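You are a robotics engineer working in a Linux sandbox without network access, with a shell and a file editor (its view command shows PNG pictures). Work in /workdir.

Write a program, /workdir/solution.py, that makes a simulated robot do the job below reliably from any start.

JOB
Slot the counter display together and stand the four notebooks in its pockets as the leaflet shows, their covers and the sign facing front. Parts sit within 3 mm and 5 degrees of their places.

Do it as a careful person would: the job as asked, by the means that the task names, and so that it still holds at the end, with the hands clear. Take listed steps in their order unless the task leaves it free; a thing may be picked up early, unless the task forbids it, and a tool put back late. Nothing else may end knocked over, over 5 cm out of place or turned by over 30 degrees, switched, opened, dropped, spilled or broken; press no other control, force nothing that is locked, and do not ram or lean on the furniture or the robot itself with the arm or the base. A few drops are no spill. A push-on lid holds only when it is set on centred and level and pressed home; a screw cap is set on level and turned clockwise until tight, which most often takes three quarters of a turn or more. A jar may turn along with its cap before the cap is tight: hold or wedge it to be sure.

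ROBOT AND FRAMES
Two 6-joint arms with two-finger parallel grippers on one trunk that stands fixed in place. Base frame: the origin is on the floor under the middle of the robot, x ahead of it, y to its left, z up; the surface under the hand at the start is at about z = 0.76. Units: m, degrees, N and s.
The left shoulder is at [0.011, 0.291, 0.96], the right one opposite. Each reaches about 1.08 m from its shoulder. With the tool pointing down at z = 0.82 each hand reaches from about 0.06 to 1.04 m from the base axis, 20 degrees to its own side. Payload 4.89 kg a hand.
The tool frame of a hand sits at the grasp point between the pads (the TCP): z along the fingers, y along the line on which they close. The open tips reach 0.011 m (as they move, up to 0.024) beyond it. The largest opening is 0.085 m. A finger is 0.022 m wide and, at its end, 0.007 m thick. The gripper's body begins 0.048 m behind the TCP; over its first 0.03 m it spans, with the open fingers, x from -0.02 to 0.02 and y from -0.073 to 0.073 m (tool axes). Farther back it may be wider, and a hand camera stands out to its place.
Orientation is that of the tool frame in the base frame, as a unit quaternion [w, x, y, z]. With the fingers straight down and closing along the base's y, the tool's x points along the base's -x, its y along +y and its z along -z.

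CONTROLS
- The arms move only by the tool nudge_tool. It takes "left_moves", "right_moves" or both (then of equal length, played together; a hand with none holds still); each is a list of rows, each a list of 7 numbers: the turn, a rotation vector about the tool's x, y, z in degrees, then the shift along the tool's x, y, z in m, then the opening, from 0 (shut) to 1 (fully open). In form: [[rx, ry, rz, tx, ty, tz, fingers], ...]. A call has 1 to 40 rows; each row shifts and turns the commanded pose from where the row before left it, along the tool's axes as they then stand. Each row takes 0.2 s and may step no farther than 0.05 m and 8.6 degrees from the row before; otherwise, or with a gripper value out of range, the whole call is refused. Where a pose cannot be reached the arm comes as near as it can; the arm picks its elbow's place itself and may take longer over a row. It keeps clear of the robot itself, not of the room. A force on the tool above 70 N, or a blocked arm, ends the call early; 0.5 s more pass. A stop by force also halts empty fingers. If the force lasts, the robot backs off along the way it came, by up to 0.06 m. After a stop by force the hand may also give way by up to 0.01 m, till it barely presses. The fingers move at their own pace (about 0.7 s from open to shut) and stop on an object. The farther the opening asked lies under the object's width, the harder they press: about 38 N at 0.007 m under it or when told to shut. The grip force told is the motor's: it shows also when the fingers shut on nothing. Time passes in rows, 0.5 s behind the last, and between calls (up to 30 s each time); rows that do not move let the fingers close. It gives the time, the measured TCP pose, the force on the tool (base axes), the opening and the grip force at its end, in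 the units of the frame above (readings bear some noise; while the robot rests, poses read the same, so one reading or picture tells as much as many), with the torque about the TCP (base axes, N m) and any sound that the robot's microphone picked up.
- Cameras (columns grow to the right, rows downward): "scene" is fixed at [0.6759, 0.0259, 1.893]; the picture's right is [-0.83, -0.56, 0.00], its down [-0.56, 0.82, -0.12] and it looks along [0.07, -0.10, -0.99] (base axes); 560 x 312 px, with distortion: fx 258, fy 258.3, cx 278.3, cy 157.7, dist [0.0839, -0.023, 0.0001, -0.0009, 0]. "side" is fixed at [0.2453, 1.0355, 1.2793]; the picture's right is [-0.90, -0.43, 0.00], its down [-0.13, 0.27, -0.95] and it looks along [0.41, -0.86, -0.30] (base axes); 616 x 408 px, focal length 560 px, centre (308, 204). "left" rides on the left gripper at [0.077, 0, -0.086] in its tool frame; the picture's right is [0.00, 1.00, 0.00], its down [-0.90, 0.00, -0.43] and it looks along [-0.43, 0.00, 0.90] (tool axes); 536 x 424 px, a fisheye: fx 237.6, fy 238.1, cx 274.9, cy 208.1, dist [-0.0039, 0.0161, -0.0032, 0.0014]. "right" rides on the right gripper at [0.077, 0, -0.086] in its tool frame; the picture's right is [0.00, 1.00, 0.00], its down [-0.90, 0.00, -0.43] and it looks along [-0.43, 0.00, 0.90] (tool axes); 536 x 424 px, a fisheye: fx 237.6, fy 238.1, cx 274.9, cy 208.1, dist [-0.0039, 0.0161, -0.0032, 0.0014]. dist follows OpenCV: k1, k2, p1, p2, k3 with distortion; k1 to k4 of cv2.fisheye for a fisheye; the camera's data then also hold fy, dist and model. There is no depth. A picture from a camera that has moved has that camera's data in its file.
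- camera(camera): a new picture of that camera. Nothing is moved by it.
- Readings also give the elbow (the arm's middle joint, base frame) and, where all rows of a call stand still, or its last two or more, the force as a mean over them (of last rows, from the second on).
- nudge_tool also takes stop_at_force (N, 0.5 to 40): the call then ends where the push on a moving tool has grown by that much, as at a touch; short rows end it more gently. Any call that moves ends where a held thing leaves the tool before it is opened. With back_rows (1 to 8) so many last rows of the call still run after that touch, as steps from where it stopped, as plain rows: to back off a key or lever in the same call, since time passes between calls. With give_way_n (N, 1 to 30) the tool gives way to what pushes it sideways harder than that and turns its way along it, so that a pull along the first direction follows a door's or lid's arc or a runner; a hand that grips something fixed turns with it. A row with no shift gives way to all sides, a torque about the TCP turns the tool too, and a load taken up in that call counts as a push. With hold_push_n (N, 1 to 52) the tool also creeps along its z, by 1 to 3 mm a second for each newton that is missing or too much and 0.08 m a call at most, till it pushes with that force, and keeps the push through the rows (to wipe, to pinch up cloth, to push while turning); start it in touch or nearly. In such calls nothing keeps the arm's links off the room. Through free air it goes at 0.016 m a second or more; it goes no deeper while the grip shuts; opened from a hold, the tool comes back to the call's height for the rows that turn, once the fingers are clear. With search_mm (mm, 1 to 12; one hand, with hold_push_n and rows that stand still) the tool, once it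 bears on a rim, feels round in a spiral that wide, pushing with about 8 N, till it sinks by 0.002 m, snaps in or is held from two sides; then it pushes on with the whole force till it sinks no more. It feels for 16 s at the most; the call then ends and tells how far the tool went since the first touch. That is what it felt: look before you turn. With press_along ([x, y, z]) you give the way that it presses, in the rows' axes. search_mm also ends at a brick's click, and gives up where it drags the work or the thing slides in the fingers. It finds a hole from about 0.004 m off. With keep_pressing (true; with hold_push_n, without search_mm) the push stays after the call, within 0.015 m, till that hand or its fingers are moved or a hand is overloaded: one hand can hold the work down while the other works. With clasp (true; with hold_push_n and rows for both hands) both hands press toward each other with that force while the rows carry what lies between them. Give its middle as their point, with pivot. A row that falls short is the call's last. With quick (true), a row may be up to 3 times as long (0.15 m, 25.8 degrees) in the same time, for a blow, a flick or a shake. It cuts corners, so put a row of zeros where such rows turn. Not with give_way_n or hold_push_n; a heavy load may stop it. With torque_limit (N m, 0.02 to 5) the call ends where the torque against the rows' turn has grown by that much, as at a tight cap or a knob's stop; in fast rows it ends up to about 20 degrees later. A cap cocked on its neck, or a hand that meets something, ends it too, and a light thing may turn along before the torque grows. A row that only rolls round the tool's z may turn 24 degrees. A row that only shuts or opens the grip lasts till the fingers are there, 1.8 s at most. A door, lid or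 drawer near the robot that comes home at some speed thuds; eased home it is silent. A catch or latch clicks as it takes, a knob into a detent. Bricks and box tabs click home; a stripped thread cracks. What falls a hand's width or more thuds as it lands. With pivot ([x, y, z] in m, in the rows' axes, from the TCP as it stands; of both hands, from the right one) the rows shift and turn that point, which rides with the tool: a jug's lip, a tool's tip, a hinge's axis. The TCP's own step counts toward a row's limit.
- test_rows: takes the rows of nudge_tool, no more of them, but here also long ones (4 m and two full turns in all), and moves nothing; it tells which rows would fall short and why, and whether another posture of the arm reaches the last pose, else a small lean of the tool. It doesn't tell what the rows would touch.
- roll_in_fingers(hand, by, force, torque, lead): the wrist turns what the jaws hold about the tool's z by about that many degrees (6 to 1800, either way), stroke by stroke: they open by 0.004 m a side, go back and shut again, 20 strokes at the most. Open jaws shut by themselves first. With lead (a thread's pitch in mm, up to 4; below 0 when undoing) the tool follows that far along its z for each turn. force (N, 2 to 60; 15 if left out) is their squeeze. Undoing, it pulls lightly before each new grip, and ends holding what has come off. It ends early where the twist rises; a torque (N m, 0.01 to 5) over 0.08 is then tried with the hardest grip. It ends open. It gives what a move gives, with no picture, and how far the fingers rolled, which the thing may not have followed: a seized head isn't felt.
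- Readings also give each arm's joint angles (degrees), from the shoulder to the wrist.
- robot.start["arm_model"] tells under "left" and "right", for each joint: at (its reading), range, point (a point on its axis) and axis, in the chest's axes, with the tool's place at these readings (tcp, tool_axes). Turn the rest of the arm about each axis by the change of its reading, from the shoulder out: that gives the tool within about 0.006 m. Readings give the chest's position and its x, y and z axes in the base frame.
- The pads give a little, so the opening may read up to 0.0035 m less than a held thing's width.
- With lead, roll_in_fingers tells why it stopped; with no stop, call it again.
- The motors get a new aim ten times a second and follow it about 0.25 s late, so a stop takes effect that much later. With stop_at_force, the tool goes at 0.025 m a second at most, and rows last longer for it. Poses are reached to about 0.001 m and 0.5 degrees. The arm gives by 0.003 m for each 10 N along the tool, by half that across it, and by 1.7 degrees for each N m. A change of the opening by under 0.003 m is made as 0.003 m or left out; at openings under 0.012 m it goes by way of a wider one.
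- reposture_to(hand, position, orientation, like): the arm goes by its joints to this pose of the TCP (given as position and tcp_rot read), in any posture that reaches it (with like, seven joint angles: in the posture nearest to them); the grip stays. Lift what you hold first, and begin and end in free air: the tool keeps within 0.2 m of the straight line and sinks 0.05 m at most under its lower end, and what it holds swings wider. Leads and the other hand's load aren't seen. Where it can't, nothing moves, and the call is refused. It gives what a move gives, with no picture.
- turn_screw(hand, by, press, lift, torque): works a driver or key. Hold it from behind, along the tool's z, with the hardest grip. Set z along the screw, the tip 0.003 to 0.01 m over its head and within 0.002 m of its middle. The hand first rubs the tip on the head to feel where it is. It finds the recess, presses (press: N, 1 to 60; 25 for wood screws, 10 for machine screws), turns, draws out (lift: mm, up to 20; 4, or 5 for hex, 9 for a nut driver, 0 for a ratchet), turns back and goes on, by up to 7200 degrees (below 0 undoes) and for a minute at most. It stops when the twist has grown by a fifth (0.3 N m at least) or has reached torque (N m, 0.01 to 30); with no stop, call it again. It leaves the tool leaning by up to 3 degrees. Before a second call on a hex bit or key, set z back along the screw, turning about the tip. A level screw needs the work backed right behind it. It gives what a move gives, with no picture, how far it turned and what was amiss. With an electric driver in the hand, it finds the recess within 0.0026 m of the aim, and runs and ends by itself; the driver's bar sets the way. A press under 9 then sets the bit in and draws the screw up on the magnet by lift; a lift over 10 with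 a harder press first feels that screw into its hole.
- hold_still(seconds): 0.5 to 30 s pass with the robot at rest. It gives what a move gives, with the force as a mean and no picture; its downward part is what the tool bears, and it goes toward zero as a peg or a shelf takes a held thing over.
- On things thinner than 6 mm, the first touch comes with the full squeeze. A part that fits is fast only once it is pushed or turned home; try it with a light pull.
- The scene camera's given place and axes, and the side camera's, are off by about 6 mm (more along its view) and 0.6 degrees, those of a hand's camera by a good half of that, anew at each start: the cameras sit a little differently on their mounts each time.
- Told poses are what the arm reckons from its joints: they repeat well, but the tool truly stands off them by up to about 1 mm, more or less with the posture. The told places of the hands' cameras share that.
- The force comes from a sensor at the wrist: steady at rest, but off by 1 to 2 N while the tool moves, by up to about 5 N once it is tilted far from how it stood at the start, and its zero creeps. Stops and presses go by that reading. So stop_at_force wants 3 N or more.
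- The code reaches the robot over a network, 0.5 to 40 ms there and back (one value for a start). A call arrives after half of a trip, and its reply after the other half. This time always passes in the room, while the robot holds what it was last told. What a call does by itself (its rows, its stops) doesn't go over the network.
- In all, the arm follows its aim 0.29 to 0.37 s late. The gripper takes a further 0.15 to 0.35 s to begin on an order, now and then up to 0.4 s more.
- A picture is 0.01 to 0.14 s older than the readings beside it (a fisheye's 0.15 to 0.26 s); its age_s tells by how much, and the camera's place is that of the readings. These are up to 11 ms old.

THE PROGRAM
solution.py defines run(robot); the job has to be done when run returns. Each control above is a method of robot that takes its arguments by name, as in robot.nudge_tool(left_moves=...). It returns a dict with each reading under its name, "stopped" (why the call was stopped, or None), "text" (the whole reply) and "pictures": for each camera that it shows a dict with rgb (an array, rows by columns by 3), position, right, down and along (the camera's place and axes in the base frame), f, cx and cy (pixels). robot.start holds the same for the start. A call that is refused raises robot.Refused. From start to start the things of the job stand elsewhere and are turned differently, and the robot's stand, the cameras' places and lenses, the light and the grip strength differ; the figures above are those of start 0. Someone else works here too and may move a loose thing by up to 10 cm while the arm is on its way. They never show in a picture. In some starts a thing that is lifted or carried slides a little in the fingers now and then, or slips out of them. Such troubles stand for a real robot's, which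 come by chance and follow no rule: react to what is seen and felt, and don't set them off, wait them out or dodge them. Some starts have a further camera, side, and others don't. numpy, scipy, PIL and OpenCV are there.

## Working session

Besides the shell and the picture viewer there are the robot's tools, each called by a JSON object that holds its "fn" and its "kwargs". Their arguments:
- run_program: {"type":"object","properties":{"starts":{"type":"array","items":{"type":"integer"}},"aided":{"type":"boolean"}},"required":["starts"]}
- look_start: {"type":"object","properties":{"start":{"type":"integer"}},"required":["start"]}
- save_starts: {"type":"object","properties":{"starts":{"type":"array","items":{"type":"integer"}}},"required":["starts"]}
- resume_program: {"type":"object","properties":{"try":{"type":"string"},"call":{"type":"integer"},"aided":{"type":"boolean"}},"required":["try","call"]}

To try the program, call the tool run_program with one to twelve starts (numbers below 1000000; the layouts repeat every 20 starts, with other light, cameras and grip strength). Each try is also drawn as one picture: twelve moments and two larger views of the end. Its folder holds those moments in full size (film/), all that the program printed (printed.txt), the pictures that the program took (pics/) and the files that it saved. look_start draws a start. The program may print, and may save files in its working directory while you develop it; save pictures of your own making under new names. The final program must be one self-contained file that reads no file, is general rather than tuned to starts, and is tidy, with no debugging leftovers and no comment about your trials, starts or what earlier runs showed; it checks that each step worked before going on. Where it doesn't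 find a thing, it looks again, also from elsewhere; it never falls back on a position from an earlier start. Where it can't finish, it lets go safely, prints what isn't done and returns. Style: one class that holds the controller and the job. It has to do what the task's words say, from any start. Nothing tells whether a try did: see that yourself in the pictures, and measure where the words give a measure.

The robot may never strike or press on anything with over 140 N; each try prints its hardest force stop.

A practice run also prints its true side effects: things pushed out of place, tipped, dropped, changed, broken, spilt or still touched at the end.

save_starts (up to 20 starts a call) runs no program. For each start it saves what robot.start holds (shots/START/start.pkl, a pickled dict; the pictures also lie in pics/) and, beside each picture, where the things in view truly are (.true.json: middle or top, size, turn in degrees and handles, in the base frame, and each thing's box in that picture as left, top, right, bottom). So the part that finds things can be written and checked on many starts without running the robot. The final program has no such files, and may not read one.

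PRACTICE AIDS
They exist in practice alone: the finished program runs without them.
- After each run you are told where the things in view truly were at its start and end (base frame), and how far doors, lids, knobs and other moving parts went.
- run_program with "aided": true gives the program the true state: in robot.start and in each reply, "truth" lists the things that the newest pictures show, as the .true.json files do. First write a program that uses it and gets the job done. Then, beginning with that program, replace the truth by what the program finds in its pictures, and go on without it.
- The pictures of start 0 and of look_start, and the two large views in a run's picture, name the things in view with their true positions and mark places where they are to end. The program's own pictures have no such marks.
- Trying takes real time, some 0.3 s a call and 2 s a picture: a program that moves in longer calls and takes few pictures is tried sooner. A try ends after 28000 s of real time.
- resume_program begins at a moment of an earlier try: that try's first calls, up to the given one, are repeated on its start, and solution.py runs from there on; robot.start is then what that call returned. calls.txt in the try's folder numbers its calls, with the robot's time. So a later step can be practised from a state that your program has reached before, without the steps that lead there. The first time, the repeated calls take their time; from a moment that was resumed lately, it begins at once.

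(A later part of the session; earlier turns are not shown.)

```bash
cd /workdir && cat src/e_job.py
```

```text
    def plan_detour(self, part):
        """A move within the part's rack that makes the part easier to take, if one is worth it."""
        best = Record(cost=self.plan_grasp(part, part.home).cost - DETOUR_COST, mover=None)
        if best.cost < 0 or part.on is self.base:
            return best
        neighbours = family(part.on, self.bodies)[1:]
        free = [seat for seat in part.on.seats if all(other.seat is not seat for other in neighbours)]
        for mover in neighbours if free else ():
            cost = self.plan_grasp(mover, free[0]).cost
            before = mover.seat, mover.pose
            mover.seat, mover.pose = free[0], part.on.pose @ free[0].pose
            cost += self.plan_grasp(part, part.home).cost
            mover.seat, mover.pose = before
            if cost < best.cost:
                best = Record(cost=cost, mover=mover, seat=free[0])
        return best

    # ------------------------------------------------------------ taking a part

    def post_watch(self, hand, seat):
        """Bring the other hand to where it sees the held part's face as the part enters the seat.

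        A tall part is watched from further off and more squarely."""
        hold, goal, watcher = self.held[hand], seat.on.pose @ seat.pose, OTHER[hand]
        tools = self.sweep(hold.part, goal, inverse(hold.pose), seat.hover)[[0, 3, 6]]
        others = np.concatenate([self.robot_balls(hand, tool) for tool in tools])
        extra = max(0.0, 1.5 * hold.part.shape.high[2] - 0.23)

        def cost(tools, outward, distances):
            return (2 * np.abs(outward[:, 2] - 0.55 + 2 * extra) + 4 * np.abs(distances - 0.23 - extra)
                    + 3 * np.maximum(0, 0.7 - np.abs(outward @ goal[:3, 1])) + 0.3 * turned(tools, DOWN))

        target = goal[:3, 3] + UP * (seat.mouth + 0.01 + extra)
        tools = list(islice(self.viewpoints(watcher, target, cost, others), 60))
        costs = [vagueness(self.imagine(watcher, tool), hold.part, self.bodies) * (1 + rank / 120)
                 for rank, tool in enumerate(tools)]
        self.go_to_first(watcher, (tools[index] for index in np.argsort(costs)))

    def approach(self, part, seat):
        """Bring a hand before the part, following the part if it has been moved; give the plan."""
        for _ in range(5):
            plan = self.plan_grasp(part, seat)
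            if not plan.hand:
                raise RuntimeError(f"no hand can take the {part.name}")
            hand, planned = plan.hand, part.pose
            tool = planned @ plan.grasp
            self.park(OTHER[hand])
            view = self.look_at(hand, tool[:3, 3] - 0.03 * UP, tool, 0.28)
            if not self.locate([view], part.on):
                self.seek(hand, part.on)
            if apart(planned, part.pose)[0] > 0.012:
                continue
            planned, above = part.pose, self.aim[hand]
            self.come_before(part, plan)
            if self.locate([self.look(hand)], part.on) and apart(planned, part.pose)[0] < 5 * MM:
                return plan
            self.travel(hand, above, stop_at_force=12)
        raise RuntimeError(f"the {part.name} is not where the hand can take it")

    def come_before(self, part, plan):
        self.set_fingers(plan.hand, plan.kind.opening)
        self.travel(plan.hand, part.pose @ self.stand_off(part, plan.grasp), stop_at_force=12)

    def seek(self, hand, body):
        """Look for the base or a rack from higher up and from other sides."""
        for yaw, lean in ((0, 0), (-40 * SIDE[hand], -20), (30 * SIDE[hand], -30)):
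            view = self.look_at(hand, body.pose[:3, 3], turn("z", yaw) @ turn("y", lean) @ DOWN, 0.34)
            if self.locate([view], body):
                return
        raise RuntimeError(f"the {body.name} is not to be found")

    def grip(self, part, plan):
        """Slide the open fingers onto the part before them and shut them."""
        hand, kind = plan.hand, plan.kind
        stand_off, tool = part.pose @ self.stand_off(part, plan.grasp), part.pose @ plan.grasp
        self.line(hand, stand_off, 0.006)
        part.on = None
        blocked = self.line(hand, tool, 0.005, stop_at_force=6)
        if not blocked:
            if kind.sink:
                self.line(hand, tool @ shift(z=kind.sink), MM, stop_at_force=3)
            self.set_fingers(hand, 0.0)
        if blocked or not self.bears_on(hand, kind.width):
            self.set_fingers(hand, kind.opening)
            self.line(hand, stand_off, 0.01)
            raise RuntimeError(f"the fingers missed the {part.name}")
        grasp = inverse(part.pose) @ self.tool(hand) if kind.sink else plan.grasp
        self.held[hand] = Record(part=part, grasp=grasp, pose=inverse(grasp), width=kind.width, final=plan.final)

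    def lift(self, hand, rise, **options):
        self.line(hand, shift(z=rise) @ self.aim[hand], 0.004, **options)
        self.check_hold(hand)

    def pick(self, part, seat):
        """Take a part from its seat and lift it clear."""
        plan = self.approach(part, seat)
        self.grip(part, plan)
        self.lift(plan.hand, part.seat.hover)

    # ------------------------------------------------------------ setting a part

    def measure_hold(self, hand, seat):
        """Measure, with both cameras, how the held part stands to what it is to be set in."""
        hold, holder = self.held[hand], seat.on
        part = hold.part
        views = own, watching = self.look(hand), self.look(OTHER[hand])
        self.check_hold(hand)
        if self.match(views, family(holder, self.bodies)) < FAIR_MATCH and not self.locate(views, holder):
            self.seek(OTHER[hand], holder)
            raise RuntimeError(f"the {holder.name} is not where it was")
        start, pivot, results = part.pose, frame(inverse(hold.pose)[:3, 3]), []
        for searches in SLIDES:
            part.pose = start
            for steps in searches:
                search(views, part, self.bodies, steps, pivot, coarse=True)
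            free = self.freedoms(holder) + [(part, spread((5, 0.5, 5), (0.3, 4, 0.3)), part.pose),
                                            (watching, spread(1.5, 0.3), np.eye(4))]
            refine(views, family(holder, self.bodies) + [part], self.bodies, free, (4, 3, 2, 1.5, 1.5))
            colours, edges = agreement([watching], [part], self.bodies, STILL)[:, 0]
            if part.support > 0.52 and edges > 0.33:
                results.append((part.support + colours + edges - 0.02 * len(searches), part.pose))
            if results and searches:
                break
        if not results:
            part.pose = start
            self.poor_views.append(watching)
            raise RuntimeError(f"the {part.name} does not show in the fingers")
        part.pose = max(results, key=lambda result: result[0])[1]
        hold.pose = inverse(self.tool(hand)) @ part.pose

    def check_grasp(self, hand, seat):
        """A part that has turned in the fingers may have to be taken anew."""
        hold = self.held[hand]
        if apart(hold.grasp, inverse(hold.pose))[1] > 6:
            way = self.sweep(hold.part, seat.on.pose @ seat.pose, inverse(hold.pose), seat.hover)
            if self.strain(hand, way, hold.part, round(hold.width + LEAST_ROOM, 3)) == np.inf:
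                hold.final = False
                raise RuntimeError(f"the {hold.part.name} has turned in the fingers")

    def offset(self, part, seat, height=0.0):
        """How far the ends of the part's foot are from their places: along, across and in height."""
        foot = np.outer((-1, 1), (part.shape.high[0], 0, 0))
        goal = seat.on.pose @ seat.pose @ shift(z=height)
        return np.abs(carry(inverse(goal) @ part.pose, foot) - foot).max(0)

    def height(self, part, seat):
        return (inverse(seat.on.pose @ seat.pose) @ part.pose)[2, 3]

    def over(self, hand, seat, height, aside=(0, 0)):
        """The tool pose that has the held part at a height over its seat."""
        return seat.on.pose @ seat.pose @ shift(*aside, height) @ inverse(self.held[hand].pose)

    def align(self, hand, seat):
        """Bring the held part just over the mouth of its seat."""
        part, height = self.held[hand].part, seat.mouth + 3 * MM
        for _ in range(6):
            self.measure_hold(hand, seat)
            self.check_grasp(hand, seat)
            off = self.offset(part, seat, height)
            if np.all(off < (1.5 * MM, 1.0 * MM, 2.5 * MM)):
                return
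            if np.hypot(*off[:2]) > 8 * MM:
                self.travel(hand, self.over(hand, seat, seat.hover))
            else:
                self.line(hand, self.over(hand, seat, height), 0.005, stop_at_force=6)
        if np.any(off > 3 * MM):
            raise RuntimeError(f"the {part.name} does not come over its place")

    def lower(self, hand, seat, level, force):
        """Let the held part down to a level in its seat, or till it bears that force."""
        part, start = self.held[hand].part, self.aim[hand]
        height = self.height(part, seat)
        levels = [height]
        while levels[-1] > level or len(levels) < 2:
            careful = levels[-1] > seat.mouth - 4 * MM or levels[-1] < 3 * MM
            levels.append(levels[-1] - (1 if careful else 2.5) * MM)
        self.send({hand: [shift(z=step - height) @ start for step in levels[1:]]}, stop_at_force=force)
        self.check_hold(hand)

    def enter(self, hand, seat):
        """Bring the held part's foot into the mouth of its seat, feeling for it if need be."""
        part = self.held[hand].part
        self.lower(hand, seat, seat.mouth - 8 * MM, 4)
        if seat.narrow and self.height(part, seat) > seat.mouth - 2.5 * MM:
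            down = [float(value) for value in -self.aim[hand][2, :3]]
            self.send({hand: [self.aim[hand]] * 2}, hold_push_n=10, search_mm=2.5, press_along=down)
            self.check_hold(hand)
        return self.height(part, seat) < seat.mouth - 2.5 * MM

    def push_in(self, hand, seat):
        """Push the held part into a snug seat; tell whether it would stand there by itself."""
        self.lower(hand, seat, -2 * MM, 13)
        return self.height(self.held[hand].part, seat) < seat.mouth - 8 * MM

    def get_past(self, hand, seat):
        """Step round the top of a wall that the held part has landed on, and back to the middle."""
        part = self.held[hand].part
        landed = self.height(part, seat)
        for aside in np.array([(2.5, 0), (-2.5, 0), (0, 1.5), (0, -1.5)]) * MM:
            self.line(hand, self.over(hand, seat, landed + 7 * MM, aside), 0.003, stop_at_force=6)
            self.lower(hand, seat, landed - 11 * MM, 4)
            if self.height(part, seat) < landed - 8 * MM:
                self.line(hand, self.over(hand, seat, self.height(part, seat)), stop_at_force=4)
                return True
        return False

    def let_down(self, hand, seat):
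        """Let the held part down onto the floor of a loose seat."""
        part = self.held[hand].part
        for _ in range(3):
            self.lower(hand, seat, -8 * MM, 4)
            if self.height(part, seat) < 2.5 * MM:
                return True
            if seat.narrow or not self.get_past(hand, seat):
                break
        return False

    def insert(self, hand, seat):
        part = self.held[hand].part
        self.travel(hand, self.over(hand, seat, seat.hover))
        self.post_watch(hand, seat)
        sink = self.push_in if seat.corners else self.let_down
        for _ in range(3):
            self.align(hand, seat)
            if self.enter(hand, seat) and sink(hand, seat):
                return
            rise = seat.mouth + 6 * MM - self.height(part, seat)
            if self.line(hand, shift(z=rise) @ self.aim[hand], 0.003, stop_at_force=4) and seat.corners:
                return
        raise RuntimeError(f"the {part.name} does not go into the {seat.on.name}")

    def let_go(self, hand):
        hold = self.held[hand]
        self.held[hand] = None
        self.set_fingers(hand, min(FULL_GAP, hold.width + LEAST_ROOM))
        away = self.aim[hand] @ inverse(hold.grasp) @ self.stand_off(hold.part, hold.grasp)
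        if all(self.line(hand, away @ shift(z=-0.01), 0.005, 3, stop_at_force=force) for force in (4, 4, 8)):
            raise RuntimeError(f"the fingers do not come off the {hold.part.name}")

    def release(self, hand, seat):
        part = self.held[hand].part
        part.on, part.seat = seat.on, seat
        self.let_go(hand)

    def pressing_way(self, hand, part, corner, rise):
        """Free tool poses that bring the shut finger tips before, over and onto a part's corner.

        The hand leans only in the part's plane, so that it does not push the part over;
        an upright hand bears on the top edge beside the corner."""
        place = part.seat.on.pose @ part.seat.pose @ corner.place
        upright = frame(axes=inverse(part.seat.pose)[:3, :3])
        options = lattice((0, 12, 20, 28, 34, 40), (0, -3, -5), around(90, 30))
        tools = np.array([place @ shift(y=across * MM) @ turn("y", lean * corner.outward)
                          @ shift(x=(0.04 * lean if lean else -20) * corner.outward * MM) @ upright
                          @ turn("z", -yaw * SIDE[hand]) @ DOWN @ shift(z=-finger_tip(0))
                          for lean, across, yaw in options])
        ways = np.array([shift(z=rise) @ tools @ shift(z=-0.03), shift(z=rise) @ tools, tools])
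        joints, ease = solve_joints(self.arms[hand], np.concatenate(ways))
        room = self.clearances(hand, joints, 0.0, self.robot_balls(OTHER[hand]), part).min(1)
        room = np.where(ease > 15, room, 0).reshape(3, -1).min(0)
        if room.max() < 3 * MM:
            raise NoWay(f"the {hand} hand cannot press on the {part.name}")
        costs = np.abs(options - (12, 0, 10)) @ (1, 1, 0.1) + 8 * np.maximum(0, 7 - room / MM)
        return ways[:, np.where(room < 3 * MM, np.inf, costs).argmin()]

    def press(self, tools, depth):
        """Aim that far under the tool poses; tell whether each hand comes to bear at its pose."""
        goals = {hand: shift(z=-depth) @ tool for hand, tool in tools.items()}
        if not self.lines(goals, 0.003, stop_at_force=40):
            self.aim.update(goals)
        return all(-5 * MM < (inverse(tool) @ self.tool(hand))[2, 3] / tool[2, 2] < MM
                   for hand, tool in tools.items())

    def press_home(self, part, first="left"):
        """Press a part straight down, a panel at both ends at once; tell whether it stands on the base."""
        rise, before, over, tools = max(0.0, self.height(part, part.seat)) + 0.018, {}, {}, {}
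        corners = dict(zip(HANDS if len(part.seat.corners) == 2 else [first], part.seat.corners))
        for hand in sorted(corners, key=lambda hand: hand != first):
            before[hand], over[hand], tools[hand] = self.pressing_way(hand, part, corners[hand], rise)
            self.set_fingers(hand, 0.0)
< truncated lines 282-418 >
... tried.append(plan)

            def fits(_, grasp):
                ways = {hand: self.sweep(part, tipped, grasp, 0)[:4], pusher: plan.push[[-1] * 4]}
                return self.arms_apart(ways, {hand: part.faces.opening, pusher: 0.0}, part) > 4 * MM

            beside = placed(inverse(tipped), self.robot_balls(pusher, plan.push[-1], 0.0))
            plan.grip = self.plan_grasp(part, seat, tipped, hands=[hand], beside=beside, fits=fits)
            if plan.grip.hand:
                return plan
        return None

    def touch_down(self, hand, tool, clear):
        """Lower the shut fingers to a pose, or till they just clear the table where it is that near."""
        self.set_fingers(hand, 0.0)
        self.travel(hand, shift(z=0.025) @ tool, stop_at_force=12)
        if self.line(hand, shift(z=7 * MM) @ tool, 0.004, 0, stop_at_force=4):
            raise RuntimeError(f"the {hand} hand touches something too early")
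        touched = self.line(hand, shift(z=-5 * MM) @ tool, MM, stop_at_force=3)
        self.line(hand, shift(z=clear) @ self.aim[hand] if touched else tool)

    def tip_up(self, part, plan):
        """Raise a lying part onto an edge with both hands, and grip it with the one that stopped it."""
        hand, pusher, along = plan.hand, OTHER[plan.hand], plan.tipping.hinge[:3, 0]
        self.park(pusher)
        self.touch_down(hand, frame(-4 * MM * along) @ plan.stop[0], 0.0)
        self.touch_down(pusher, frame(4 * MM * along) @ plan.push[0], MM)
        if not self.line(pusher, frame(-0.022 * along) @ self.aim[pusher], MM, stop_at_force=4):
            raise RuntimeError(f"the fingers pass the edge of the {part.name}")
        slid, set_off = (frame((self.tool(one) - way[0])[:3, 3])
                         for one, way in ((pusher, plan.push), (hand, plan.stop)))
        depth, rest, outward = 6 * MM, self.force(pusher), plan.tipping.path[:, :3, 0]
        for last in range(0, len(outward), 4):
            steps = np.clip(np.arange(last - 3, last + 3), 0, last)
            paths = {pusher: [frame(-depth * outward[step]) @ slid @ plan.push[step] for step in steps],
                     hand: list(set_off @ plan.stop[steps])}
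            stopped = self.send(paths, stop_at_force=20)
            push = (self.force(pusher) - rest) @ outward[last]
            if stopped or push < 2.5:
                raise RuntimeError(f"the {part.name} does not swing up")
            self.aim.update({one: path[-1] for one, path in paths.items()})
            depth += (10 - push) * 0.5 * MM
        part.pose, part.play = shift(*slid[:2, 3]) @ plan.tipping.pose, FREE_PLAY
        self.line(hand, frame(0.015 * (UP - along)) @ self.aim[hand], 0.005)
        self.take(part, plan.grip)
        self.line(pusher, shift(z=0.03) @ self.aim[pusher], 0.005)
        self.park(pusher)

    def escapes(self, part):
        """Straight moves over the table that give a part more room, the best first."""
        balls, moves = placed(part.pose, plate_balls(part.shape, 0)), []
        for heading in np.arange(0, 360, 7.5) * DEG:
            steps = np.outer(np.arange(0, 0.36, 0.01), (np.cos(heading), np.sin(heading), 0))
            moved = balls + np.insert(steps, 3, 0, 1)[:, None]
            room = np.min([body_clearance(moved, body, 0.14) for body in self.besides(part)]
                          + [self.table_room(moved[..., :3]) + 0.08], 0)
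            free = np.cumprod(room > min(room[0], 4 * MM) - 1.5 * MM)
            merits = np.where(free, room - room[0] - 0.05 * np.linalg.norm(steps, axis=1), 0)
            moves.append((merits.max(), steps[merits.argmax()]))
        return [step for merit, step in sorted(moves, key=lambda move: -move[0]) if merit > 5 * MM]

    def finger_spots(self, part, heading):
        """Where finger tips can move a part along: on its highest spots, pressing, or behind its rim.

        Gives the spot, how far to press there, and a cost."""
        skin, centre = carry(part.pose, part.shape.skin[:, 0]), (part.pose @ part.middle)[:3, 3]
        top = skin[skin[:, 2] > skin[:, 2].max() - 1.5 * MM]
        for aside in lattice(around(0.03, 0.03), around(0.03, 0.03), [0]):
            spot = top[np.linalg.norm(top - centre - aside, axis=1).argmin()]
            yield spot, 4 * MM, 8 * np.linalg.norm(spot - centre)
        normals = part.shape.skin[:, 1] @ part.pose[:3, :3].T
        behind = (skin + 0.018 * unit(normals * (1, 1, 0)) - 8 * MM * UP)[normals @ heading < -0.75]
        behind[:, 2] = np.maximum(behind[:, 2], self.table)
        behind = behind[body_clearance(np.insert(behind + 4 * MM * UP, 3, 0.013, 1)[:, None], part) > 0]
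        for spot in behind[::1 + len(behind) // 12]:
            yield spot, -MM, 0.5 + 15 * abs((spot - centre) @ np.cross(UP, heading))

    def plan_slide(self, part):
        """A hand and its way that slide a part to where it has more room; or None."""
        tools = [turn("y", -lean) @ turn("x", tilt) @ turn("z", yaw) @ DOWN @ shift(z=-finger_tip(0))
                 for lean, tilt, yaw in lattice((0, 15, 30), (0, -20, 20), around(90, 45))]
        tools = [shift(z=-carry(tool, TIP_CORNERS)[:, 2].min()) @ tool for tool in tools]
        for step in self.escapes(part):
            best = Record(cost=np.inf)
            for spot, press, cost in self.finger_spots(part, unit(step)):
                line = np.linspace(spot, spot + step, 8)
                tips = np.insert(line + 9 * MM * UP, 3, 9 * MM, 1)
                if min(body_clearance(tips, body) for body in self.besides(part)) < 4 * MM:
                    continue
                for tool, hand in product(tools, HANDS):
                    total = cost + np.arccos(-tool[2, 2])
                    if total < best.cost:
                        total += self.strain(hand, np.array([frame(point) @ tool for point in line]), part)
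                    if total < best.cost:
                        best = Record(cost=total, hand=hand, start=frame(spot) @ tool, step=step, press=press)
            if best.cost < np.inf:
                return best
        return None

    def slide(self, part, plan):
        hand, shares = plan.hand, np.clip(np.linspace(-0.1, 1.1, 36), 0, 1)
        self.park(OTHER[hand])
        self.touch_down(hand, plan.start, 0.0)
        way = [frame(share * plan.step - plan.press * UP) @ self.aim[hand] for share in shares]
        self.send({hand: way}, stop_at_force=25 if plan.press > 0 else 6)
        self.line(hand, shift(z=0.04) @ self.aim[hand], 0.01)
        part.pose = frame(plan.step / 2) @ part.pose

    def rests_in(self, part, seat):
        """Whether a part is in its place in a seat or, in a snug one, only needs pressing home."""
        limits = (4 * MM, 4 * MM, seat.mouth - 8 * MM) if seat.corners else (2.5 * MM, 3 * MM, 3 * MM)
        return np.all(self.offset(part, seat) < limits) and apart(seat.on.pose @ seat.pose, part.pose)[1] < 4

    def retrieve(self, part, seat):
        """Find a stray part and take it up, unless it rests in the seat or where it came from."""
        for _ in range(3):
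            self.trace(part)
            for place in (seat, part.seat):
                if self.rests_in(part, place):
                    part.on, part.seat = place.on, place
                    return
            plan = self.plan_grasp(part, seat)
            if not plan.hand:
                plan = self.choose_grasp(part, part.edges, [(part.pose, LIFT)])
            if plan.hand:
                self.park(OTHER[plan.hand])
                self.take(part, plan)
            elif plan := self.plan_tipping(part, seat):
                self.tip_up(part, plan)
            elif plan := self.plan_slide(part):
                self.slide(part, plan)
                continue
            else:
                break
            return self.lift(plan.hand, LIFT, stop_at_force=8)
        raise NoWay(f"the {part.name} cannot be taken up")

    def meeting(self, part, hold, giver, grasp):
        """A pose of a held part in free air at which the other hand reaches a grasp; or None."""
        taker, angles = OTHER[giver], lattice(around(150, 30), around(90, 22.5), around(90, 22.5))
        tools = to_pose(np.c_[0 * angles, Rotation.from_euler("ZYX", angles, degrees=True).as_rotvec()]) @ DOWN
        poses = tools @ inverse(grasp)
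        poses[:, :3, 3] += carry(self.base.pose, (-0.2, 0, 0.24)) - (poses @ part.middle)[:, :3, 3]
        costs = 0
        for hand, held in ((giver, inverse(hold.pose)), (taker, grasp)):
            joints, ease = solve_joints(self.arms[hand], poses @ held)
            costs = costs + np.where(ease > 20, np.maximum(0, 45 - ease) / 25 + 0.03 * joints[:, 5] ** 2, np.inf)
            costs += (poses @ held)[:, 2, 2] + np.maximum(0, SIDE[hand] * (poses @ held)[:, 1, 2])
        for index in np.argsort(costs)[:min(12, np.isfinite(costs).sum())]:
            giving, taking = (self.sweep(part, poses[index], held, 0)[[0, 2, 3]]
                              for held in (inverse(hold.pose), grasp))
            ways = {giver: giving[[0, 0, 0, 1, 2]], taker: taking[[2, 1, 0, 0, 0]]}
            gaps = {giver: round(min(FULL_GAP, hold.width + LEAST_ROOM), 3), taker: part.faces.opening}
            if self.arms_apart(ways, gaps, part) > 4 * MM:
                return poses[index]
        return None

    def plan_hand_over(self, giver, seat):
        """A grasp for the other hand that serves in the seat; else one that leaves the part's top free."""
        hold, place = self.held[giver], seat.on.pose @ seat.pose
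        part = hold.part
        beside = placed(inverse(hold.pose), gripper_balls(round(min(FULL_GAP, hold.width + LEAST_ROOM), 3)))

        def fits(_, grasp):
            return self.meeting(part, hold, giver, grasp) is not None

        for final, pose in ((True, place), (False, shift(-0.2, 0, 0.35) @ place @ turn("y", 180))):
            plan = self.choose_grasp(part, part.faces, [(pose, seat.hover)], [OTHER[giver]], beside, fits)
            if plan.hand:
                plan.final, plan.meeting = final, self.meeting(part, hold, giver, plan.grasp)
                return plan
        raise NoWay(f"the {part.name} cannot be passed on")

    def hand_over(self, giver, seat):
        """Pass the held part to the other hand."""
        hold, plan = self.held[giver], self.plan_hand_over(giver, seat)
        part, tool = hold.part, plan.meeting @ plan.grasp
        self.park(plan.hand)
        self.travel(giver, plan.meeting @ inverse(hold.pose))

        def cost(tools, outward, distances):
            return turned(tools, tool) + 4 * np.abs(distances - 0.25) - 3 * np.abs(outward @ part.pose[:3, 1])

        middle, part.play = (part.pose @ part.middle)[:3, 3], FREE_PLAY
        self.go_to_first(plan.hand, self.viewpoints(plan.hand, middle, cost, self.robot_balls(giver)))
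        views = [self.look(plan.hand), self.look(giver)]
        if not self.sight(views, part):
            self.poor_views.append(views[0])
            raise RuntimeError(f"the {part.name} does not show in the fingers")
        hold.pose = inverse(self.tool(giver)) @ part.pose
        self.take(part, plan)
        self.let_go(giver)
        self.park(giver)

    # ------------------------------------------------------------ the job

    def move(self, part, seat):
        """Take a part to a seat, from where the last attempt left it, and check that it stands there."""
        if not part.on and not self.holding():
            self.retrieve(part, seat)
        if part.on and part.seat is not seat:
            self.pick(part, seat)
        for _ in range(3):
            if self.holding() and not self.held[self.holding()].final:
                self.hand_over(self.holding(), seat)
        hand = self.holding() or "right"
        if self.held[hand]:
            self.insert(hand, seat)
            self.release(hand, seat)
            if not seat.corners and self.seated([self.look(hand), self.look(OTHER[hand])], part):
                return
        self.park(OTHER[hand])
        if (seat.corners and not self.press_home(part, hand)) or not self.confirm(hand, part):
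            part.on = None
            raise RuntimeError(f"the {part.name} does not sit right")

    def persist(self, step, *arguments):
        """Carry out a step, with further attempts if it fails."""
        self.poor_views = []
        for attempts_left in range(ATTEMPTS)[::-1]:
            try:
                return step(*arguments)
            except self.troubles as trouble:
                if not attempts_left:
                    raise
                print(f"{trouble}; trying again")

    def prepare(self):
        """Find all things; till the leaflet is found, the room close behind the base is kept clear."""
        overviews = self.survey()
        self.leaflet.pose = self.base.pose @ shift(0.12)
        self.bodies.append(self.leaflet)
        left, right = (self.persist(self.calibrate, hand) for hand in HANDS)
        for rack in self.racks:
            self.locate(overviews, rack)
        self.find(overviews + left[1:3] + right[1:3], self.leaflet, carry(self.base.pose, (0.2, 0, 0)))
        self.locate(left + right, self.leaflet)

    def settle(self):
        """Press all panels home once more, since each that goes in may lift those before it."""
        for panel in self.panels[2::-1]:
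            if not self.persist(self.press_home, panel):
                panel.on, panel.done = None, False
                self.persist(self.move, panel, panel.home)
                panel.done = True

    def build(self):
        self.prepare()
        for part in self.parts:
            if part.done:
                continue
            detour = self.plan_detour(part)
            if detour.mover:
                self.persist(self.move, detour.mover, detour.seat)
            self.persist(self.move, part, part.home)
            part.done = True
        self.settle()

    def put_down(self, hand):
        """Set the held part back where it came from, else on whatever is under it."""
        part = self.held[hand].part
        try:
            self.insert(hand, part.seat)
        except self.troubles:
            self.line(hand, shift(z=self.table - part.pose[2, 3]) @ self.aim[hand], 0.003, stop_at_force=4)
        if self.held[hand]:
            self.release(hand, part.seat)

    def withdraw(self):
        for hand in sorted(HANDS, key=lambda hand: not self.held[hand]):
            try:
                if self.held[hand]:
                    self.put_down(hand)
                self.park(hand)
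            except self.troubles as trouble:
                print(trouble)

    def work(self):
        try:
            self.build()
        except self.troubles as trouble:
            print(f"Giving up: {trouble}.")
        self.withdraw()
        undone = [part.name for part in self.parts if not part.done]
        print("Not in place: " + ", ".join(undone) if undone else "The display is complete.")


def run(robot):
    DisplayBuilder(robot).work()
```

```bash
cd /workdir && sed -n 280,422p src/e_job.py
```

```text
            before[hand], over[hand], tools[hand] = self.pressing_way(hand, part, corners[hand], rise)
            self.set_fingers(hand, 0.0)
            self.travel(hand, before[hand])
        blocked = self.lines(over, 0.005, stop_at_force=5)
        home = not blocked and any(self.press(tools, depth) for depth in (0.009, 0.015))
        self.lines(over, 0.005, 0)
        self.lines(before, 0.01)
        part.pose = part.seat.on.pose @ part.seat.pose
        return home

    def seated(self, views, part):
        """Whether the views show the part in its seat."""
        holder = part.seat.on
        part.pose = holder.pose @ part.seat.pose
        free = [entry for entry in self.freedoms(holder) if entry[0] is not part]
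        free.append((part, spread((2, 2, 1), (3, 1, 2)), part.seat.pose))
        free += [(view, spread(1.5, 0.3), np.eye(4)) for view in views[1:]]
        self.fit(views, holder, free, (4, 3, 2, 1.5))
        place = holder.pose @ part.seat.pose
        distance, angle = apart(place @ part.middle, part.pose @ part.middle)
        if part.support > 0.5 and distance < 2.8 * MM and angle < 4.5:
            return True
        part.pose = place
        return False

    def confirm(self, hand, part):
        """Whether the part stands in its seat; it is looked at from several sides before a no."""
        holder = part.seat.on
        target = carry(holder.pose @ part.seat.pose, (0, 0, 0.6 * part.shape.high[2]))
        self.park(OTHER[hand])
        for yaw in (-35, 10, -65):
            wish = turn("z", yaw * SIDE[hand]) @ turn("y", -25) @ DOWN
            view = self.look_at(hand, target, wish, max(0.25, 1.5 * part.shape.high[2]))
            if self.locate([view], holder) and self.seated([view], part):
                return True
            self.poor_views.append(view)
        return False

    # ------------------------------------------------------------ taking up a fallen part

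    def trace(self, part):
        """Find a part that has left the fingers: first near where it was last, then further off."""
        last = np.r_[(part.pose @ part.middle)[:2, 3], self.table]
        self.bodies = self.besides(part)
        for hand in HANDS:
            if self.aim[hand][2, 3] < self.table + 0.26:
                self.line(hand, shift(z=0.08) @ self.aim[hand], 0.008, stop_at_force=8)
        for aside in ((0, 0, 0), (-0.15, 0, 0), (0.05, -0.2, 0), (0.05, 0.2, 0)):
            spot, views = last + aside, []
            for hand, yaw, lean in (("right", 0, 15), ("right", 80, -15), ("left", -80, -15), ("left", 0, -25)):
                self.park(OTHER[hand])
                wish = turn("z", yaw) @ turn("y", lean) @ DOWN
                views.append(self.look_at(hand, spot + 0.05 * UP, wish, 0.34))
            for holder in [self.base] + self.racks:
                if np.linalg.norm(holder.pose[:3, 3] - spot) < 0.3:
                    self.locate(views, holder)
            if self.hunt(views, part, spot):
                return
        raise NoWay(f"the {part.name} is lost")

    def take(self, part, plan):
        """Grip a part that is in no seat, after a close look at it."""
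        self.come_before(part, plan)
        near = [hand for hand in HANDS if apart(self.aim[hand], PARKED[hand])[0] > 0.01]
        self.sight([self.look(hand) for hand in near], part)
        self.grip(part, plan)

    def arms_apart(self, ways, gaps, part):
        """The least distance between the arms, and from each to all but the part, on their ways."""
        room, balls = np.inf, {}
        for hand, tools in ways.items():
            joints, ease = solve_joints(self.arms[hand], tools)
            if ease.min() < 12:
                return -1.0
            balls[hand] = np.concatenate([placed(tools, gripper_balls(gaps[hand])),
                                          forward(self.arms[hand], joints)[1]], 1)
            room = min([room] + [body_clearance(balls[hand], body).min() for body in self.besides(part)])
        return min([room] + [ball_clearance(left, right) / 2 for left, right in zip(*balls.values())])

    def strain(self, hand, way, part, gap=0.0):
        """How awkward it is for a hand to go through tool poses at a part; inf if it cannot."""
        joints, ease = solve_joints(self.arms[hand], way)
        room = self.clearances(hand, joints, gap, NOWHERE, part)[:, :-2].min() if ease.min() > 15 else 0
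        if room < 4 * MM:
            return np.inf
        return max(0, 35 - ease.min()) / 25 + 0.03 * np.max(joints[:, 5] ** 2) + 30 * max(0, 0.02 - room)

    def table_room(self, points):
        """How far a set of points, or each of a stack, is inside the working space round the base."""
        x, y, _ = np.moveaxis(carry(inverse(self.base.pose), points), -1, 0)
        return np.minimum(np.minimum(x + 0.42, 0.3 - x), 0.5 - np.abs(y)).min(-1)

    def tippings(self, part):
        """The ways in which a lying part is free to swing up about an edge that rests on the table.

        Each has the hinge (x across the part), the last pose, and the path of the far edge."""
        half, centre = (part.shape.high - part.shape.low) / 2, part.pose @ part.middle
        for spin in (0, 90, 180, 270):
            length, breadth = half[[0, 2]] if spin % 180 == 0 else half[[2, 0]]
            foot = centre @ turn("y", spin) @ turn("x", -90 * np.sign(centre[2, 1])) @ shift(-length, 0, -half[1])
            ends = carry(foot, [(0, breadth, 0), (0, -breadth, 0)])
            if np.abs(ends[:, 2] - self.table).max() > 4 * MM or self.table_room(ends) < 0:
                continue
            hinge = shift(*foot[:2, 3], self.table) @ turn("z", np.arctan2(foot[1, 0], foot[0, 0]) / DEG)
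            rising = np.array([hinge @ shift(part.thickness * np.sin(angle * DEG)) @ turn("y", -angle)
                               for angle in np.linspace(np.arcsin(foot[2, 0]) / DEG, TIPPED, 33)])
            poses = rising @ inverse(foot) @ part.pose
            balls = placed(poses[4::4], plate_balls(part.shape, MM))
            if min(body_clearance(balls, body).min() for body in self.besides(part)) > 0:
                yield Record(hinge=hinge, shape=part.shape, pose=poses[-1], cost=2 * abs(length - 0.07),
                             path=rising @ shift(2 * length, 0, 2 * MM))

    def plan_tipping(self, part, seat):
        """How one hand can stop an edge of a lying part while the other raises it by the opposite one."""
        plans, palm = [], gripper_balls(0.0)[gripper_balls(0.0)[:, 2] < -0.01]
        shares = np.linspace(0, 1, 33)
        for tipping in self.tippings(part):
            stops, pushes = [], []
            for yaw, lean in lattice(around(180, 45)[1:], (12, 20)):
                stop = np.array([tipping.hinge @ tip_pose(lean * share ** 2, yaw, 1) for share in shares])
                if body_clearance(placed(stop[-1], palm), tipping) > 2 * MM:
                    stops.append((lean / 100, stop))
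                push = [frame(point[:3, 3], tipping.hinge[:3, :3]) @ tip_pose(4 + lean * share, yaw, -1)
                        for point, share in zip(tipping.path, shares)]
                pushes.append((lean / 100 + 0.4 * np.sin(yaw * DEG) ** 4, np.array(push)))
            for hand in HANDS:
                stopping = [(cost + self.strain(hand, way[::16], part), way) for cost, way in stops]
                pushing = [(cost + self.strain(OTHER[hand], way[::8], part), way) for cost, way in pushes]
                plans += [Record(cost=tipping.cost + first + second, hand=hand, stop=stop, push=push, tipping=tipping)
                          for (first, stop), (second, push) in product(stopping, pushing) if first + second < np.inf]
        tried = []
        for plan in sorted(plans, key=lambda plan: plan.cost):
            hand, pusher, tipped = plan.hand, OTHER[plan.hand], plan.tipping.pose
            if sum(plan.tipping is other.tipping and hand == other.hand for other in tried) > 1:
                continue
            if self.arms_apart({hand: plan.stop[::4], pusher: plan.push[::4]},
                               dict.fromkeys(HANDS, 0.0), part) < 5 * MM:
                continue
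            tried.append(plan)

            def fits(_, grasp):
                ways = {hand: self.sweep(part, tipped, grasp, 0)[:4], pusher: plan.push[[-1] * 4]}
                return self.arms_apart(ways, {hand: part.faces.opening, pusher: 0.0}, part) > 4 * MM
```

```bash
cd /workdir && sed -n 1,330p src/d_ctl.py
```

```text
# ---------------------------------------------------------------- the controller and the job

CAMERA_AIM = unit(np.array([-0.3, 0.0, 0.95]))
LEAST_ROOM = 8.4 * MM
FAIR_MATCH = 0.45
GOOD_MATCH = 0.55
DETOUR_COST = 0.6
HAND_OVER_COST = 5
ATTEMPTS = 6
SAG = 0.025
LIFT = 0.11
TIPPED = 78
AIM_GAINS = np.repeat((0.6, 0.3), 3)
PARKED = {hand: shift(0.45, 0.36 * SIDE[hand], 1.12) @ DOWN for hand in HANDS}
NoWay = LookupError


class DisplayBuilder:
    """Drives both arms and builds the display. A step that fails raises RuntimeError."""

    def __init__(self, robot):
        self.robot = robot
        self.reading = robot.start
        self.troubles = (RuntimeError, NoWay, robot.Refused)
        chest = frame(robot.start["chest position"], np.array(robot.start["chest axes"]).T)
        self.arms = {hand: arm_geometry(robot.start["arm_model"][hand], chest) for hand in HANDS}
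        self.aim = {hand: self.tool(hand) for hand in HANDS}
        self.opening = {hand: FULL_GAP for hand in HANDS}
        self.held = {hand: None for hand in HANDS}
        self.mounts = {hand: Record(pose=np.eye(4), on=None) for hand in HANDS}
        self.cameras = {hand: inverse(self.tool(hand)) @ camera_pose(robot.start["pictures"][hand])
                        for hand in HANDS}
        self.poor_views = []
        self.table = TABLE
        self.bodies = []
        self.build_kit()

    def build_kit(self):
        """The base, the racks, and the parts with their seats in the racks and in the display.

        A seat has the part's pose in it, the height at which the part enters it, the play that
        the part has there, and whether its mouth has to be felt for. A snug seat also has the
        part's corners to press on: one for any hand, or one for the left and one for the right."""
        def body(name, shape, **more):
            return Record(name=name, shape=shape, on=None, pose=np.eye(4), support=0.0, **more)

        def seat(on, pose, mouth, play, narrow=False, corners=()):
            return Record(on=on, pose=pose, mouth=mouth * MM, hover=(mouth + 20) * MM + SAG, play=play,
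                          narrow=narrow,
                          corners=[Record(place=shift(x * MM, 0, z * MM), outward=way) for x, z, way in corners])

        def rack(name, heading, half_width, half_length, height, rows, half_gap):
            made = body(name, rack_shape(half_width, half_length, height, rows, half_gap), heading=heading)
            made.seats = [seat(made, shift(0, y * MM, RACK_FLOOR * MM), height - RACK_FLOOR,
                               spread((1.5, 0.3, 0.2), (1.2, 0.1, 0.2)), narrow=True) for y in rows]
            return made

        def part(name, shape, start, home):
            made = body(name, shape, seat=start, home=home, faces=face_grasps(shape), edges=edge_grasps(shape),
                        middle=frame((shape.low + shape.high) / 2), thickness=2 * shape.high[1],
                        colour=shape.colours[-1], done=False)
            made.on, made.pose = start.on, start.pose
            return made

        self.base = base = body("base", base_shape(), heading=0)
        self.leaflet = body("leaflet", leaflet_shape(), heading=0)
        self.racks = [rack("panel rack", -90, 85, 99, 30, (-75, -25, 25, 75), 2.5),
                      rack("notebook rack", -90, 50, 99, 43, (-75, -25, 25, 75), 4),
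                      rack("cheek rack", 0, 33, 64, 26, (-40, 0, 40), 2.5)]
        panel_seats, notebook_seats, cheek_seats = (made.seats for made in self.racks)
        cheek, across, close = cheek_shape(), turn("z", -90), spread(0.3, (0.7, 0.2, 0.2))
        cheeks = [part(name + " cheek", cheek, start,
                       seat(base, shift(0, y * MM, (BASE_TOP - TAB) * MM), TAB, close, narrow=True,
                            corners=[(14.4, 96, -1)]))
                  for name, start, y in zip(("left", "middle", "right"), cheek_seats[::-1], CHEEK_PLACES)]
        panels = [part(name, panel_shape(name), start,
                       seat(base, shift(CHEEK_SLOTS[name][0] * MM, 0, BASE_TOP * MM) @ across, mouth, close,
                            corners=[(112 * way, PANEL_HEIGHTS[name], way) for way in (-1, 1)]))
                  for name, start, mouth in zip(PANEL_HEIGHTS, panel_seats, (47, 59, 71, 80))]
        notebooks = {colour: part(colour + " notebook", notebook_shape(colour), start,
                                  seat(base, frame(np.array(POCKETS[colour]) * MM) @ across, mouth,
                                       spread((1.5, 1.5, 0.3), (2, 0.3, 1))))
                     for colour, start, mouth in zip(("green", "purple", "red", "orange"), notebook_seats,
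                                                     (80, 75, 80, 75))}
        self.panels = panels
        self.parts = cheeks + panels[:3] + [notebooks[colour] for colour in POCKETS] + panels[3:]

    # ------------------------------------------------------------ readings

    def tool(self, hand):
        axes = Rotation.from_quat(np.roll(self.reading[hand + "_tcp_rot"], -1)).as_matrix()
        return frame(self.reading[hand + "_position"], axes)

    def joints(self, hand):
        return np.array(self.reading[hand + "_joint angles"])[self.arms[hand].used] * DEG

    def gap(self, hand):
        return float(np.clip(self.reading[hand + "_finger_gap"], 0, FULL_GAP))

    def force(self, hand):
        return np.array(self.reading[hand + "_ft_force"])

    def besides(self, part):
        return [body for body in self.bodies if body is not part]

    def holding(self):
        return next((hand for hand in HANDS if self.held[hand]), None)

    def robot_balls(self, hand, tool=None, gap=None):
        """Balls of an arm and its hand, as they stand or with the tool at another pose."""
        arm = self.arms[hand]
        joints = self.joints(hand)[None] if tool is None else solve_joints(arm, tool[None])[0]
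        tool = self.tool(hand) if tool is None else tool
        balls = gripper_balls(round(self.gap(hand), 3) if gap is None else gap)
        return np.concatenate([placed(tool, balls), forward(arm, joints)[1][0]])

    def in_the_way(self, hand, tool, gap):
        """The balls of the robot that may hide things from a hand's camera."""
        own = gripper_balls(round(gap, 3))
        own = placed(tool, own[own[:, 0] < 0.05])
        return np.concatenate([own + (0, 0, 0, MM), self.robot_balls(OTHER[hand]) + (0, 0, 0, 2 * MM)])

    def look(self, hand):
        picture = self.robot.camera(camera=hand)["pictures"][hand]
        return make_view(picture, self.mounts[hand], self.in_the_way(hand, self.tool(hand), self.gap(hand)))

    def imagine(self, hand, tool):
        """The view, without a picture, that an open hand would have from a pose."""
        return Record(lens=self.robot.start["pictures"][hand], told=tool @ self.cameras[hand],
                      mount=self.mounts[hand], slack=np.eye(4), balls=self.in_the_way(hand, tool, FULL_GAP))

    # ------------------------------------------------------------ motion

    def rows(self, hand, poses):
        """Rows that take a hand through poses."""
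        steps = [to_step(inverse(first) @ last) for first, last in zip([self.aim[hand]] + poses, poses)]
        opening = min(1.0, self.opening[hand] / FULL_GAP)
        return [[float(value) for value in (*step[3:] / DEG, *step[:3], opening)] for step in steps]

    def follow(self, hand, goal, at_rest):
        """Keep track of the robot's commanded pose, from which rows count, and of the held part."""
        stopped, tool = self.reading["stopped"], self.tool(hand)
        if stopped and "row's line" in stopped:
            way = unit(goal[:3, 3] - self.aim[hand][:3, 3])
            goal = frame(goal[:3, 3] + way * (way @ (tool - goal)[:3, 3]), goal[:3, :3])
        elif stopped:
            goal = tool
        elif at_rest:
            error = to_step(inverse(goal) @ tool)
            goal = goal @ to_pose(error * np.where(np.abs(error) > spread(2, 0.8), 1, AIM_GAINS))
        self.aim[hand] = goal
        if self.held[hand]:
            self.held[hand].part.pose = tool @ self.held[hand].pose

    def send(self, paths, **options):
        """Move each hand through its poses, one row each; give the reason if the robot stopped early."""
        count = max(map(len, paths.values()))
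        for first in range(0, count, 40):
            pieces = {hand: poses[first:first + 40] for hand, poses in paths.items()}
            moves = {hand + "_moves": self.rows(hand, poses) for hand, poses in pieces.items()}
            self.reading = self.robot.nudge_tool(**moves, **options)
            for hand, poses in pieces.items():
                self.follow(hand, poses[-1], first + 40 >= count)
            if self.reading["stopped"]:
                break
        return self.reading["stopped"]

    def lines(self, goals, step=0.02, rest=2, **options):
        """Move each hand straight to its goal."""
        distance, angle = np.max([apart(self.aim[hand], goal) for hand, goal in goals.items()], 0)
        count = int(np.ceil(max(distance / step, angle / 5, 1e-6)))
        shares = np.minimum(1, np.arange(1, count + rest + 1) / count)
        return self.send({hand: [between(self.aim[hand], goal, share) for share in shares]
                          for hand, goal in goals.items()}, **options)

    def line(self, hand, goal, step=0.02, rest=2, **options):
        return self.lines({hand: goal}, step, rest, **options)

    def set_fingers(self, hand, opening):
        if abs(opening - self.opening[hand]) > MM:
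            self.opening[hand] = opening
            self.send({hand: [self.aim[hand]] * 3})

    def clearances(self, hand, joints, gap, other, ignore=None):
        """For each set of joint angles, the distances from an arm to each body, the table, and the
        other arm's balls. A load counts too, with room to sag, unless it is the body to ignore."""
        tools, links = forward(self.arms[hand], joints)
        balls, hold = [placed(tools, gripper_balls(gap)), links], self.held[hand]
        if hold and hold.part is not ignore:
            load, ignore = placed(tools @ hold.pose, plate_balls(hold.part.shape, 2 * MM)), hold.part
            balls += [load, load[:, ::2] - (0, 0, SAG, 0)]
        balls = np.concatenate(balls, 1)
        return np.stack([body_clearance(balls, body) for body in self.besides(ignore)]
                        + [(balls[..., 2] - balls[..., 3]).min(1) - self.table, ball_clearance(balls, other) / 2], 1)

    def route(self, hand, goal, gap):
        """Joint angles of the corners of a free way from where the hand is to the goal.

        The way keeps a margin from everything, which may shrink toward an end that is tight."""
        arm, other = self.arms[hand], self.robot_balls(OTHER[hand])
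        poses = np.array([self.aim[hand], goal])
        ends = solve_joints(arm, poses)[0]
        at_ends = self.clearances(hand, ends, gap, other)
        at_ends -= 0.2 * np.abs(at_ends) + MM

        def free(joints):
            away = cdist(forward(arm, joints)[0][:, :3, 3], poses[:, :3, 3])
            needed = np.minimum(0.02, (at_ends + 0.08 * away[..., None]).min(1))
            return np.all(self.clearances(hand, joints, gap, other) >= needed, 1)

        def free_between(first, last):
            line = np.linspace(first, last, 2 + int(np.linalg.norm((first - last) * LEVERS) / 0.008))
            return free(line[len(line) // 8::4]).all() and free(line).all()

        def samples(count=60):
            chance = np.random.default_rng(0)
            for size in (0.5, 0.8, 1, 0.3) * 4:
                share = np.clip(chance.uniform(-0.5, 1.5, (count, 1)), 0, 1)
                tools = forward(arm, ends[0] + share * (ends[1] - ends[0]))[0]
                ways = chance.normal((-0.04, 0, 0.1), (0.1, 0.14, 0.07), (count, 3))
                tools[:, :3, 3] += size * ways * (chance.random((count, 3)) < (0.5, 0.5, 0.9))
                turns = size * chance.normal(0, 0.3, (count, 3)) * (chance.random((count, 1)) < 0.3)
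                joints, ease = solve_joints(arm, tools @ to_pose(np.c_[0 * turns, turns]))
                yield from joints[(ease > 8) & free(joints)]

        way = list(ends) if free_between(*ends) else find_way(*ends, samples(), free_between)
        if way is None:
            raise NoWay(f"the {hand} hand finds no free way")
        return way

    def travel(self, hand, goal, opening=None, **options):
        """Move round obstacles to a pose, slowing at the corners.

        The fingers open on the way, but they close only at its end."""
        opening = self.opening[hand] if opening is None else opening
        pace = 0.025 if self.held[hand] else 0.036
        for _ in range(3):
            distance, angle = apart(self.aim[hand], goal)
            if distance < 0.5 * MM and angle < 0.2:
                break
            corners = self.route(hand, goal, round(max(self.gap(hand), opening), 3))
            poses = []
            for first, last in zip(corners, corners[1:]):
                fine = forward(self.arms[hand], np.linspace(first, last, 9))[0]
                distance, angle = np.max(list(map(apart, fine[:-1], fine[1:])), 0) * 8
                count = int(max(distance / pace, angle / 6)) + 4
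                speeds = np.minimum(3, np.minimum(np.arange(count) + 0.5, count - 0.5 - np.arange(count)))
                shares = np.cumsum(speeds)[:, None] / speeds.sum()
                poses += list(forward(self.arms[hand], first + shares * (last - first))[0])
            self.opening[hand] = max(opening, self.opening[hand])
            stopped = self.send({hand: poses + [goal] * 3}, **options)
            self.check_hold(hand)
            if stopped:
                raise RuntimeError(f"the {hand} hand was stopped on its way: {stopped}")
        if apart(self.aim[hand], goal)[0] > 5 * MM:
            raise NoWay(f"the {hand} hand does not reach its goal")
        self.set_fingers(hand, opening)

    def park(self, hand):
        """Take a hand aside; if it is boxed in, the other one makes room first."""
        try:
            self.travel(hand, PARKED[hand])
        except NoWay:
            self.travel(OTHER[hand], PARKED[OTHER[hand]])
            self.travel(hand, PARKED[hand])

    def bears_on(self, hand, width):
        """Whether the shut fingers stand as far apart as a thing of that width keeps them."""
        return abs(self.gap(hand) - width) < (2.5 if width < 0.01 else 4.5) * MM

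    def check_hold(self, hand):
        hold = self.held[hand]
        if hold and self.gap(hand) < hold.width and not self.bears_on(hand, hold.width):
            self.held[hand] = None
            self.bodies = self.besides(hold.part)
            raise RuntimeError(f"the {hold.part.name} left the fingers")

    # ------------------------------------------------------------ looking

    def viewpoints(self, hand, target, cost, others):
        """Free tool poses whose camera looks at the target, the cheapest first.

        cost is given the tool poses, the directions from the target to the camera, and the
        camera's distances. Places near a view that has just proved poor come late."""
        yaw, lean, side, distance = lattice(around(120, 15), np.arange(-60, 31, 10), around(45, 15),
                                            (0.19, 0.23, 0.28, 0.34)).T
        axes = Rotation.from_euler("ZYX", np.c_[yaw, lean, side], degrees=True).as_matrix()
        tools = np.tile(np.eye(4), (len(axes), 1, 1))
        tools[:, :3, :3] = axes @ DOWN[:3, :3]
        outward = -tools[:, :3, :3] @ CAMERA_AIM
        eyes = target + outward * distance[:, None]
        tools[:, :3, 3] = eyes - tools[:, :3, :3] @ self.cameras[hand][:3, 3]
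        joints, ease = solve_joints(self.arms[hand], tools)
        costs = (cost(tools, outward, distance) + np.maximum(0, 30 - ease) / 60
                 + np.maximum(0, 65 * DEG - joints[:, 3]))
        for view in self.poor_views:
            costs += np.linalg.norm(eyes - view.told[:3, 3], axis=1) < 0.08
        for index in np.argsort(costs):
            if ease[index] > 15 and self.clearances(hand, joints[index][None], FULL_GAP, others).min() > 0.025:
                yield tools[index]

    def go_to_first(self, hand, poses):
        """Go, with open fingers, to the first of the poses that the hand finds a way to."""
        for pose in islice(poses, 6):
            try:
                return self.travel(hand, pose, FULL_GAP)
            except NoWay:
                continue
        raise NoWay(f"the {hand} hand finds no place to look from")

    def look_at(self, hand, target, wish, distance):
        """Take a picture of a point, with the tool turned about as wished."""
        def cost(tools, _, distances):
            return turned(tools, wish) + 4 * np.abs(distances - distance)

        self.go_to_first(hand, self.viewpoints(hand, target, cost, self.robot_balls(OTHER[hand])))
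        return self.look(hand)

    def find(self, views, body, near=None):
        """Search the table for the base or a rack with its parts; give how well it matches."""
        members = family(body, self.bodies)
        others = [other for other in self.bodies if all(other is not member for member in members)]
        spots = lattice(np.arange(0.45, 1.11, 0.015), np.arange(-0.7, 0.71, 0.015))
        if near is not None:
            spots = spots[np.linalg.norm(spots - near[:2], axis=1) < 0.2]
        for other in others:
            probes = np.insert(spots, 2, TABLE + 4 * MM, 1)
            local = carry(inverse(other.pose), probes)
```

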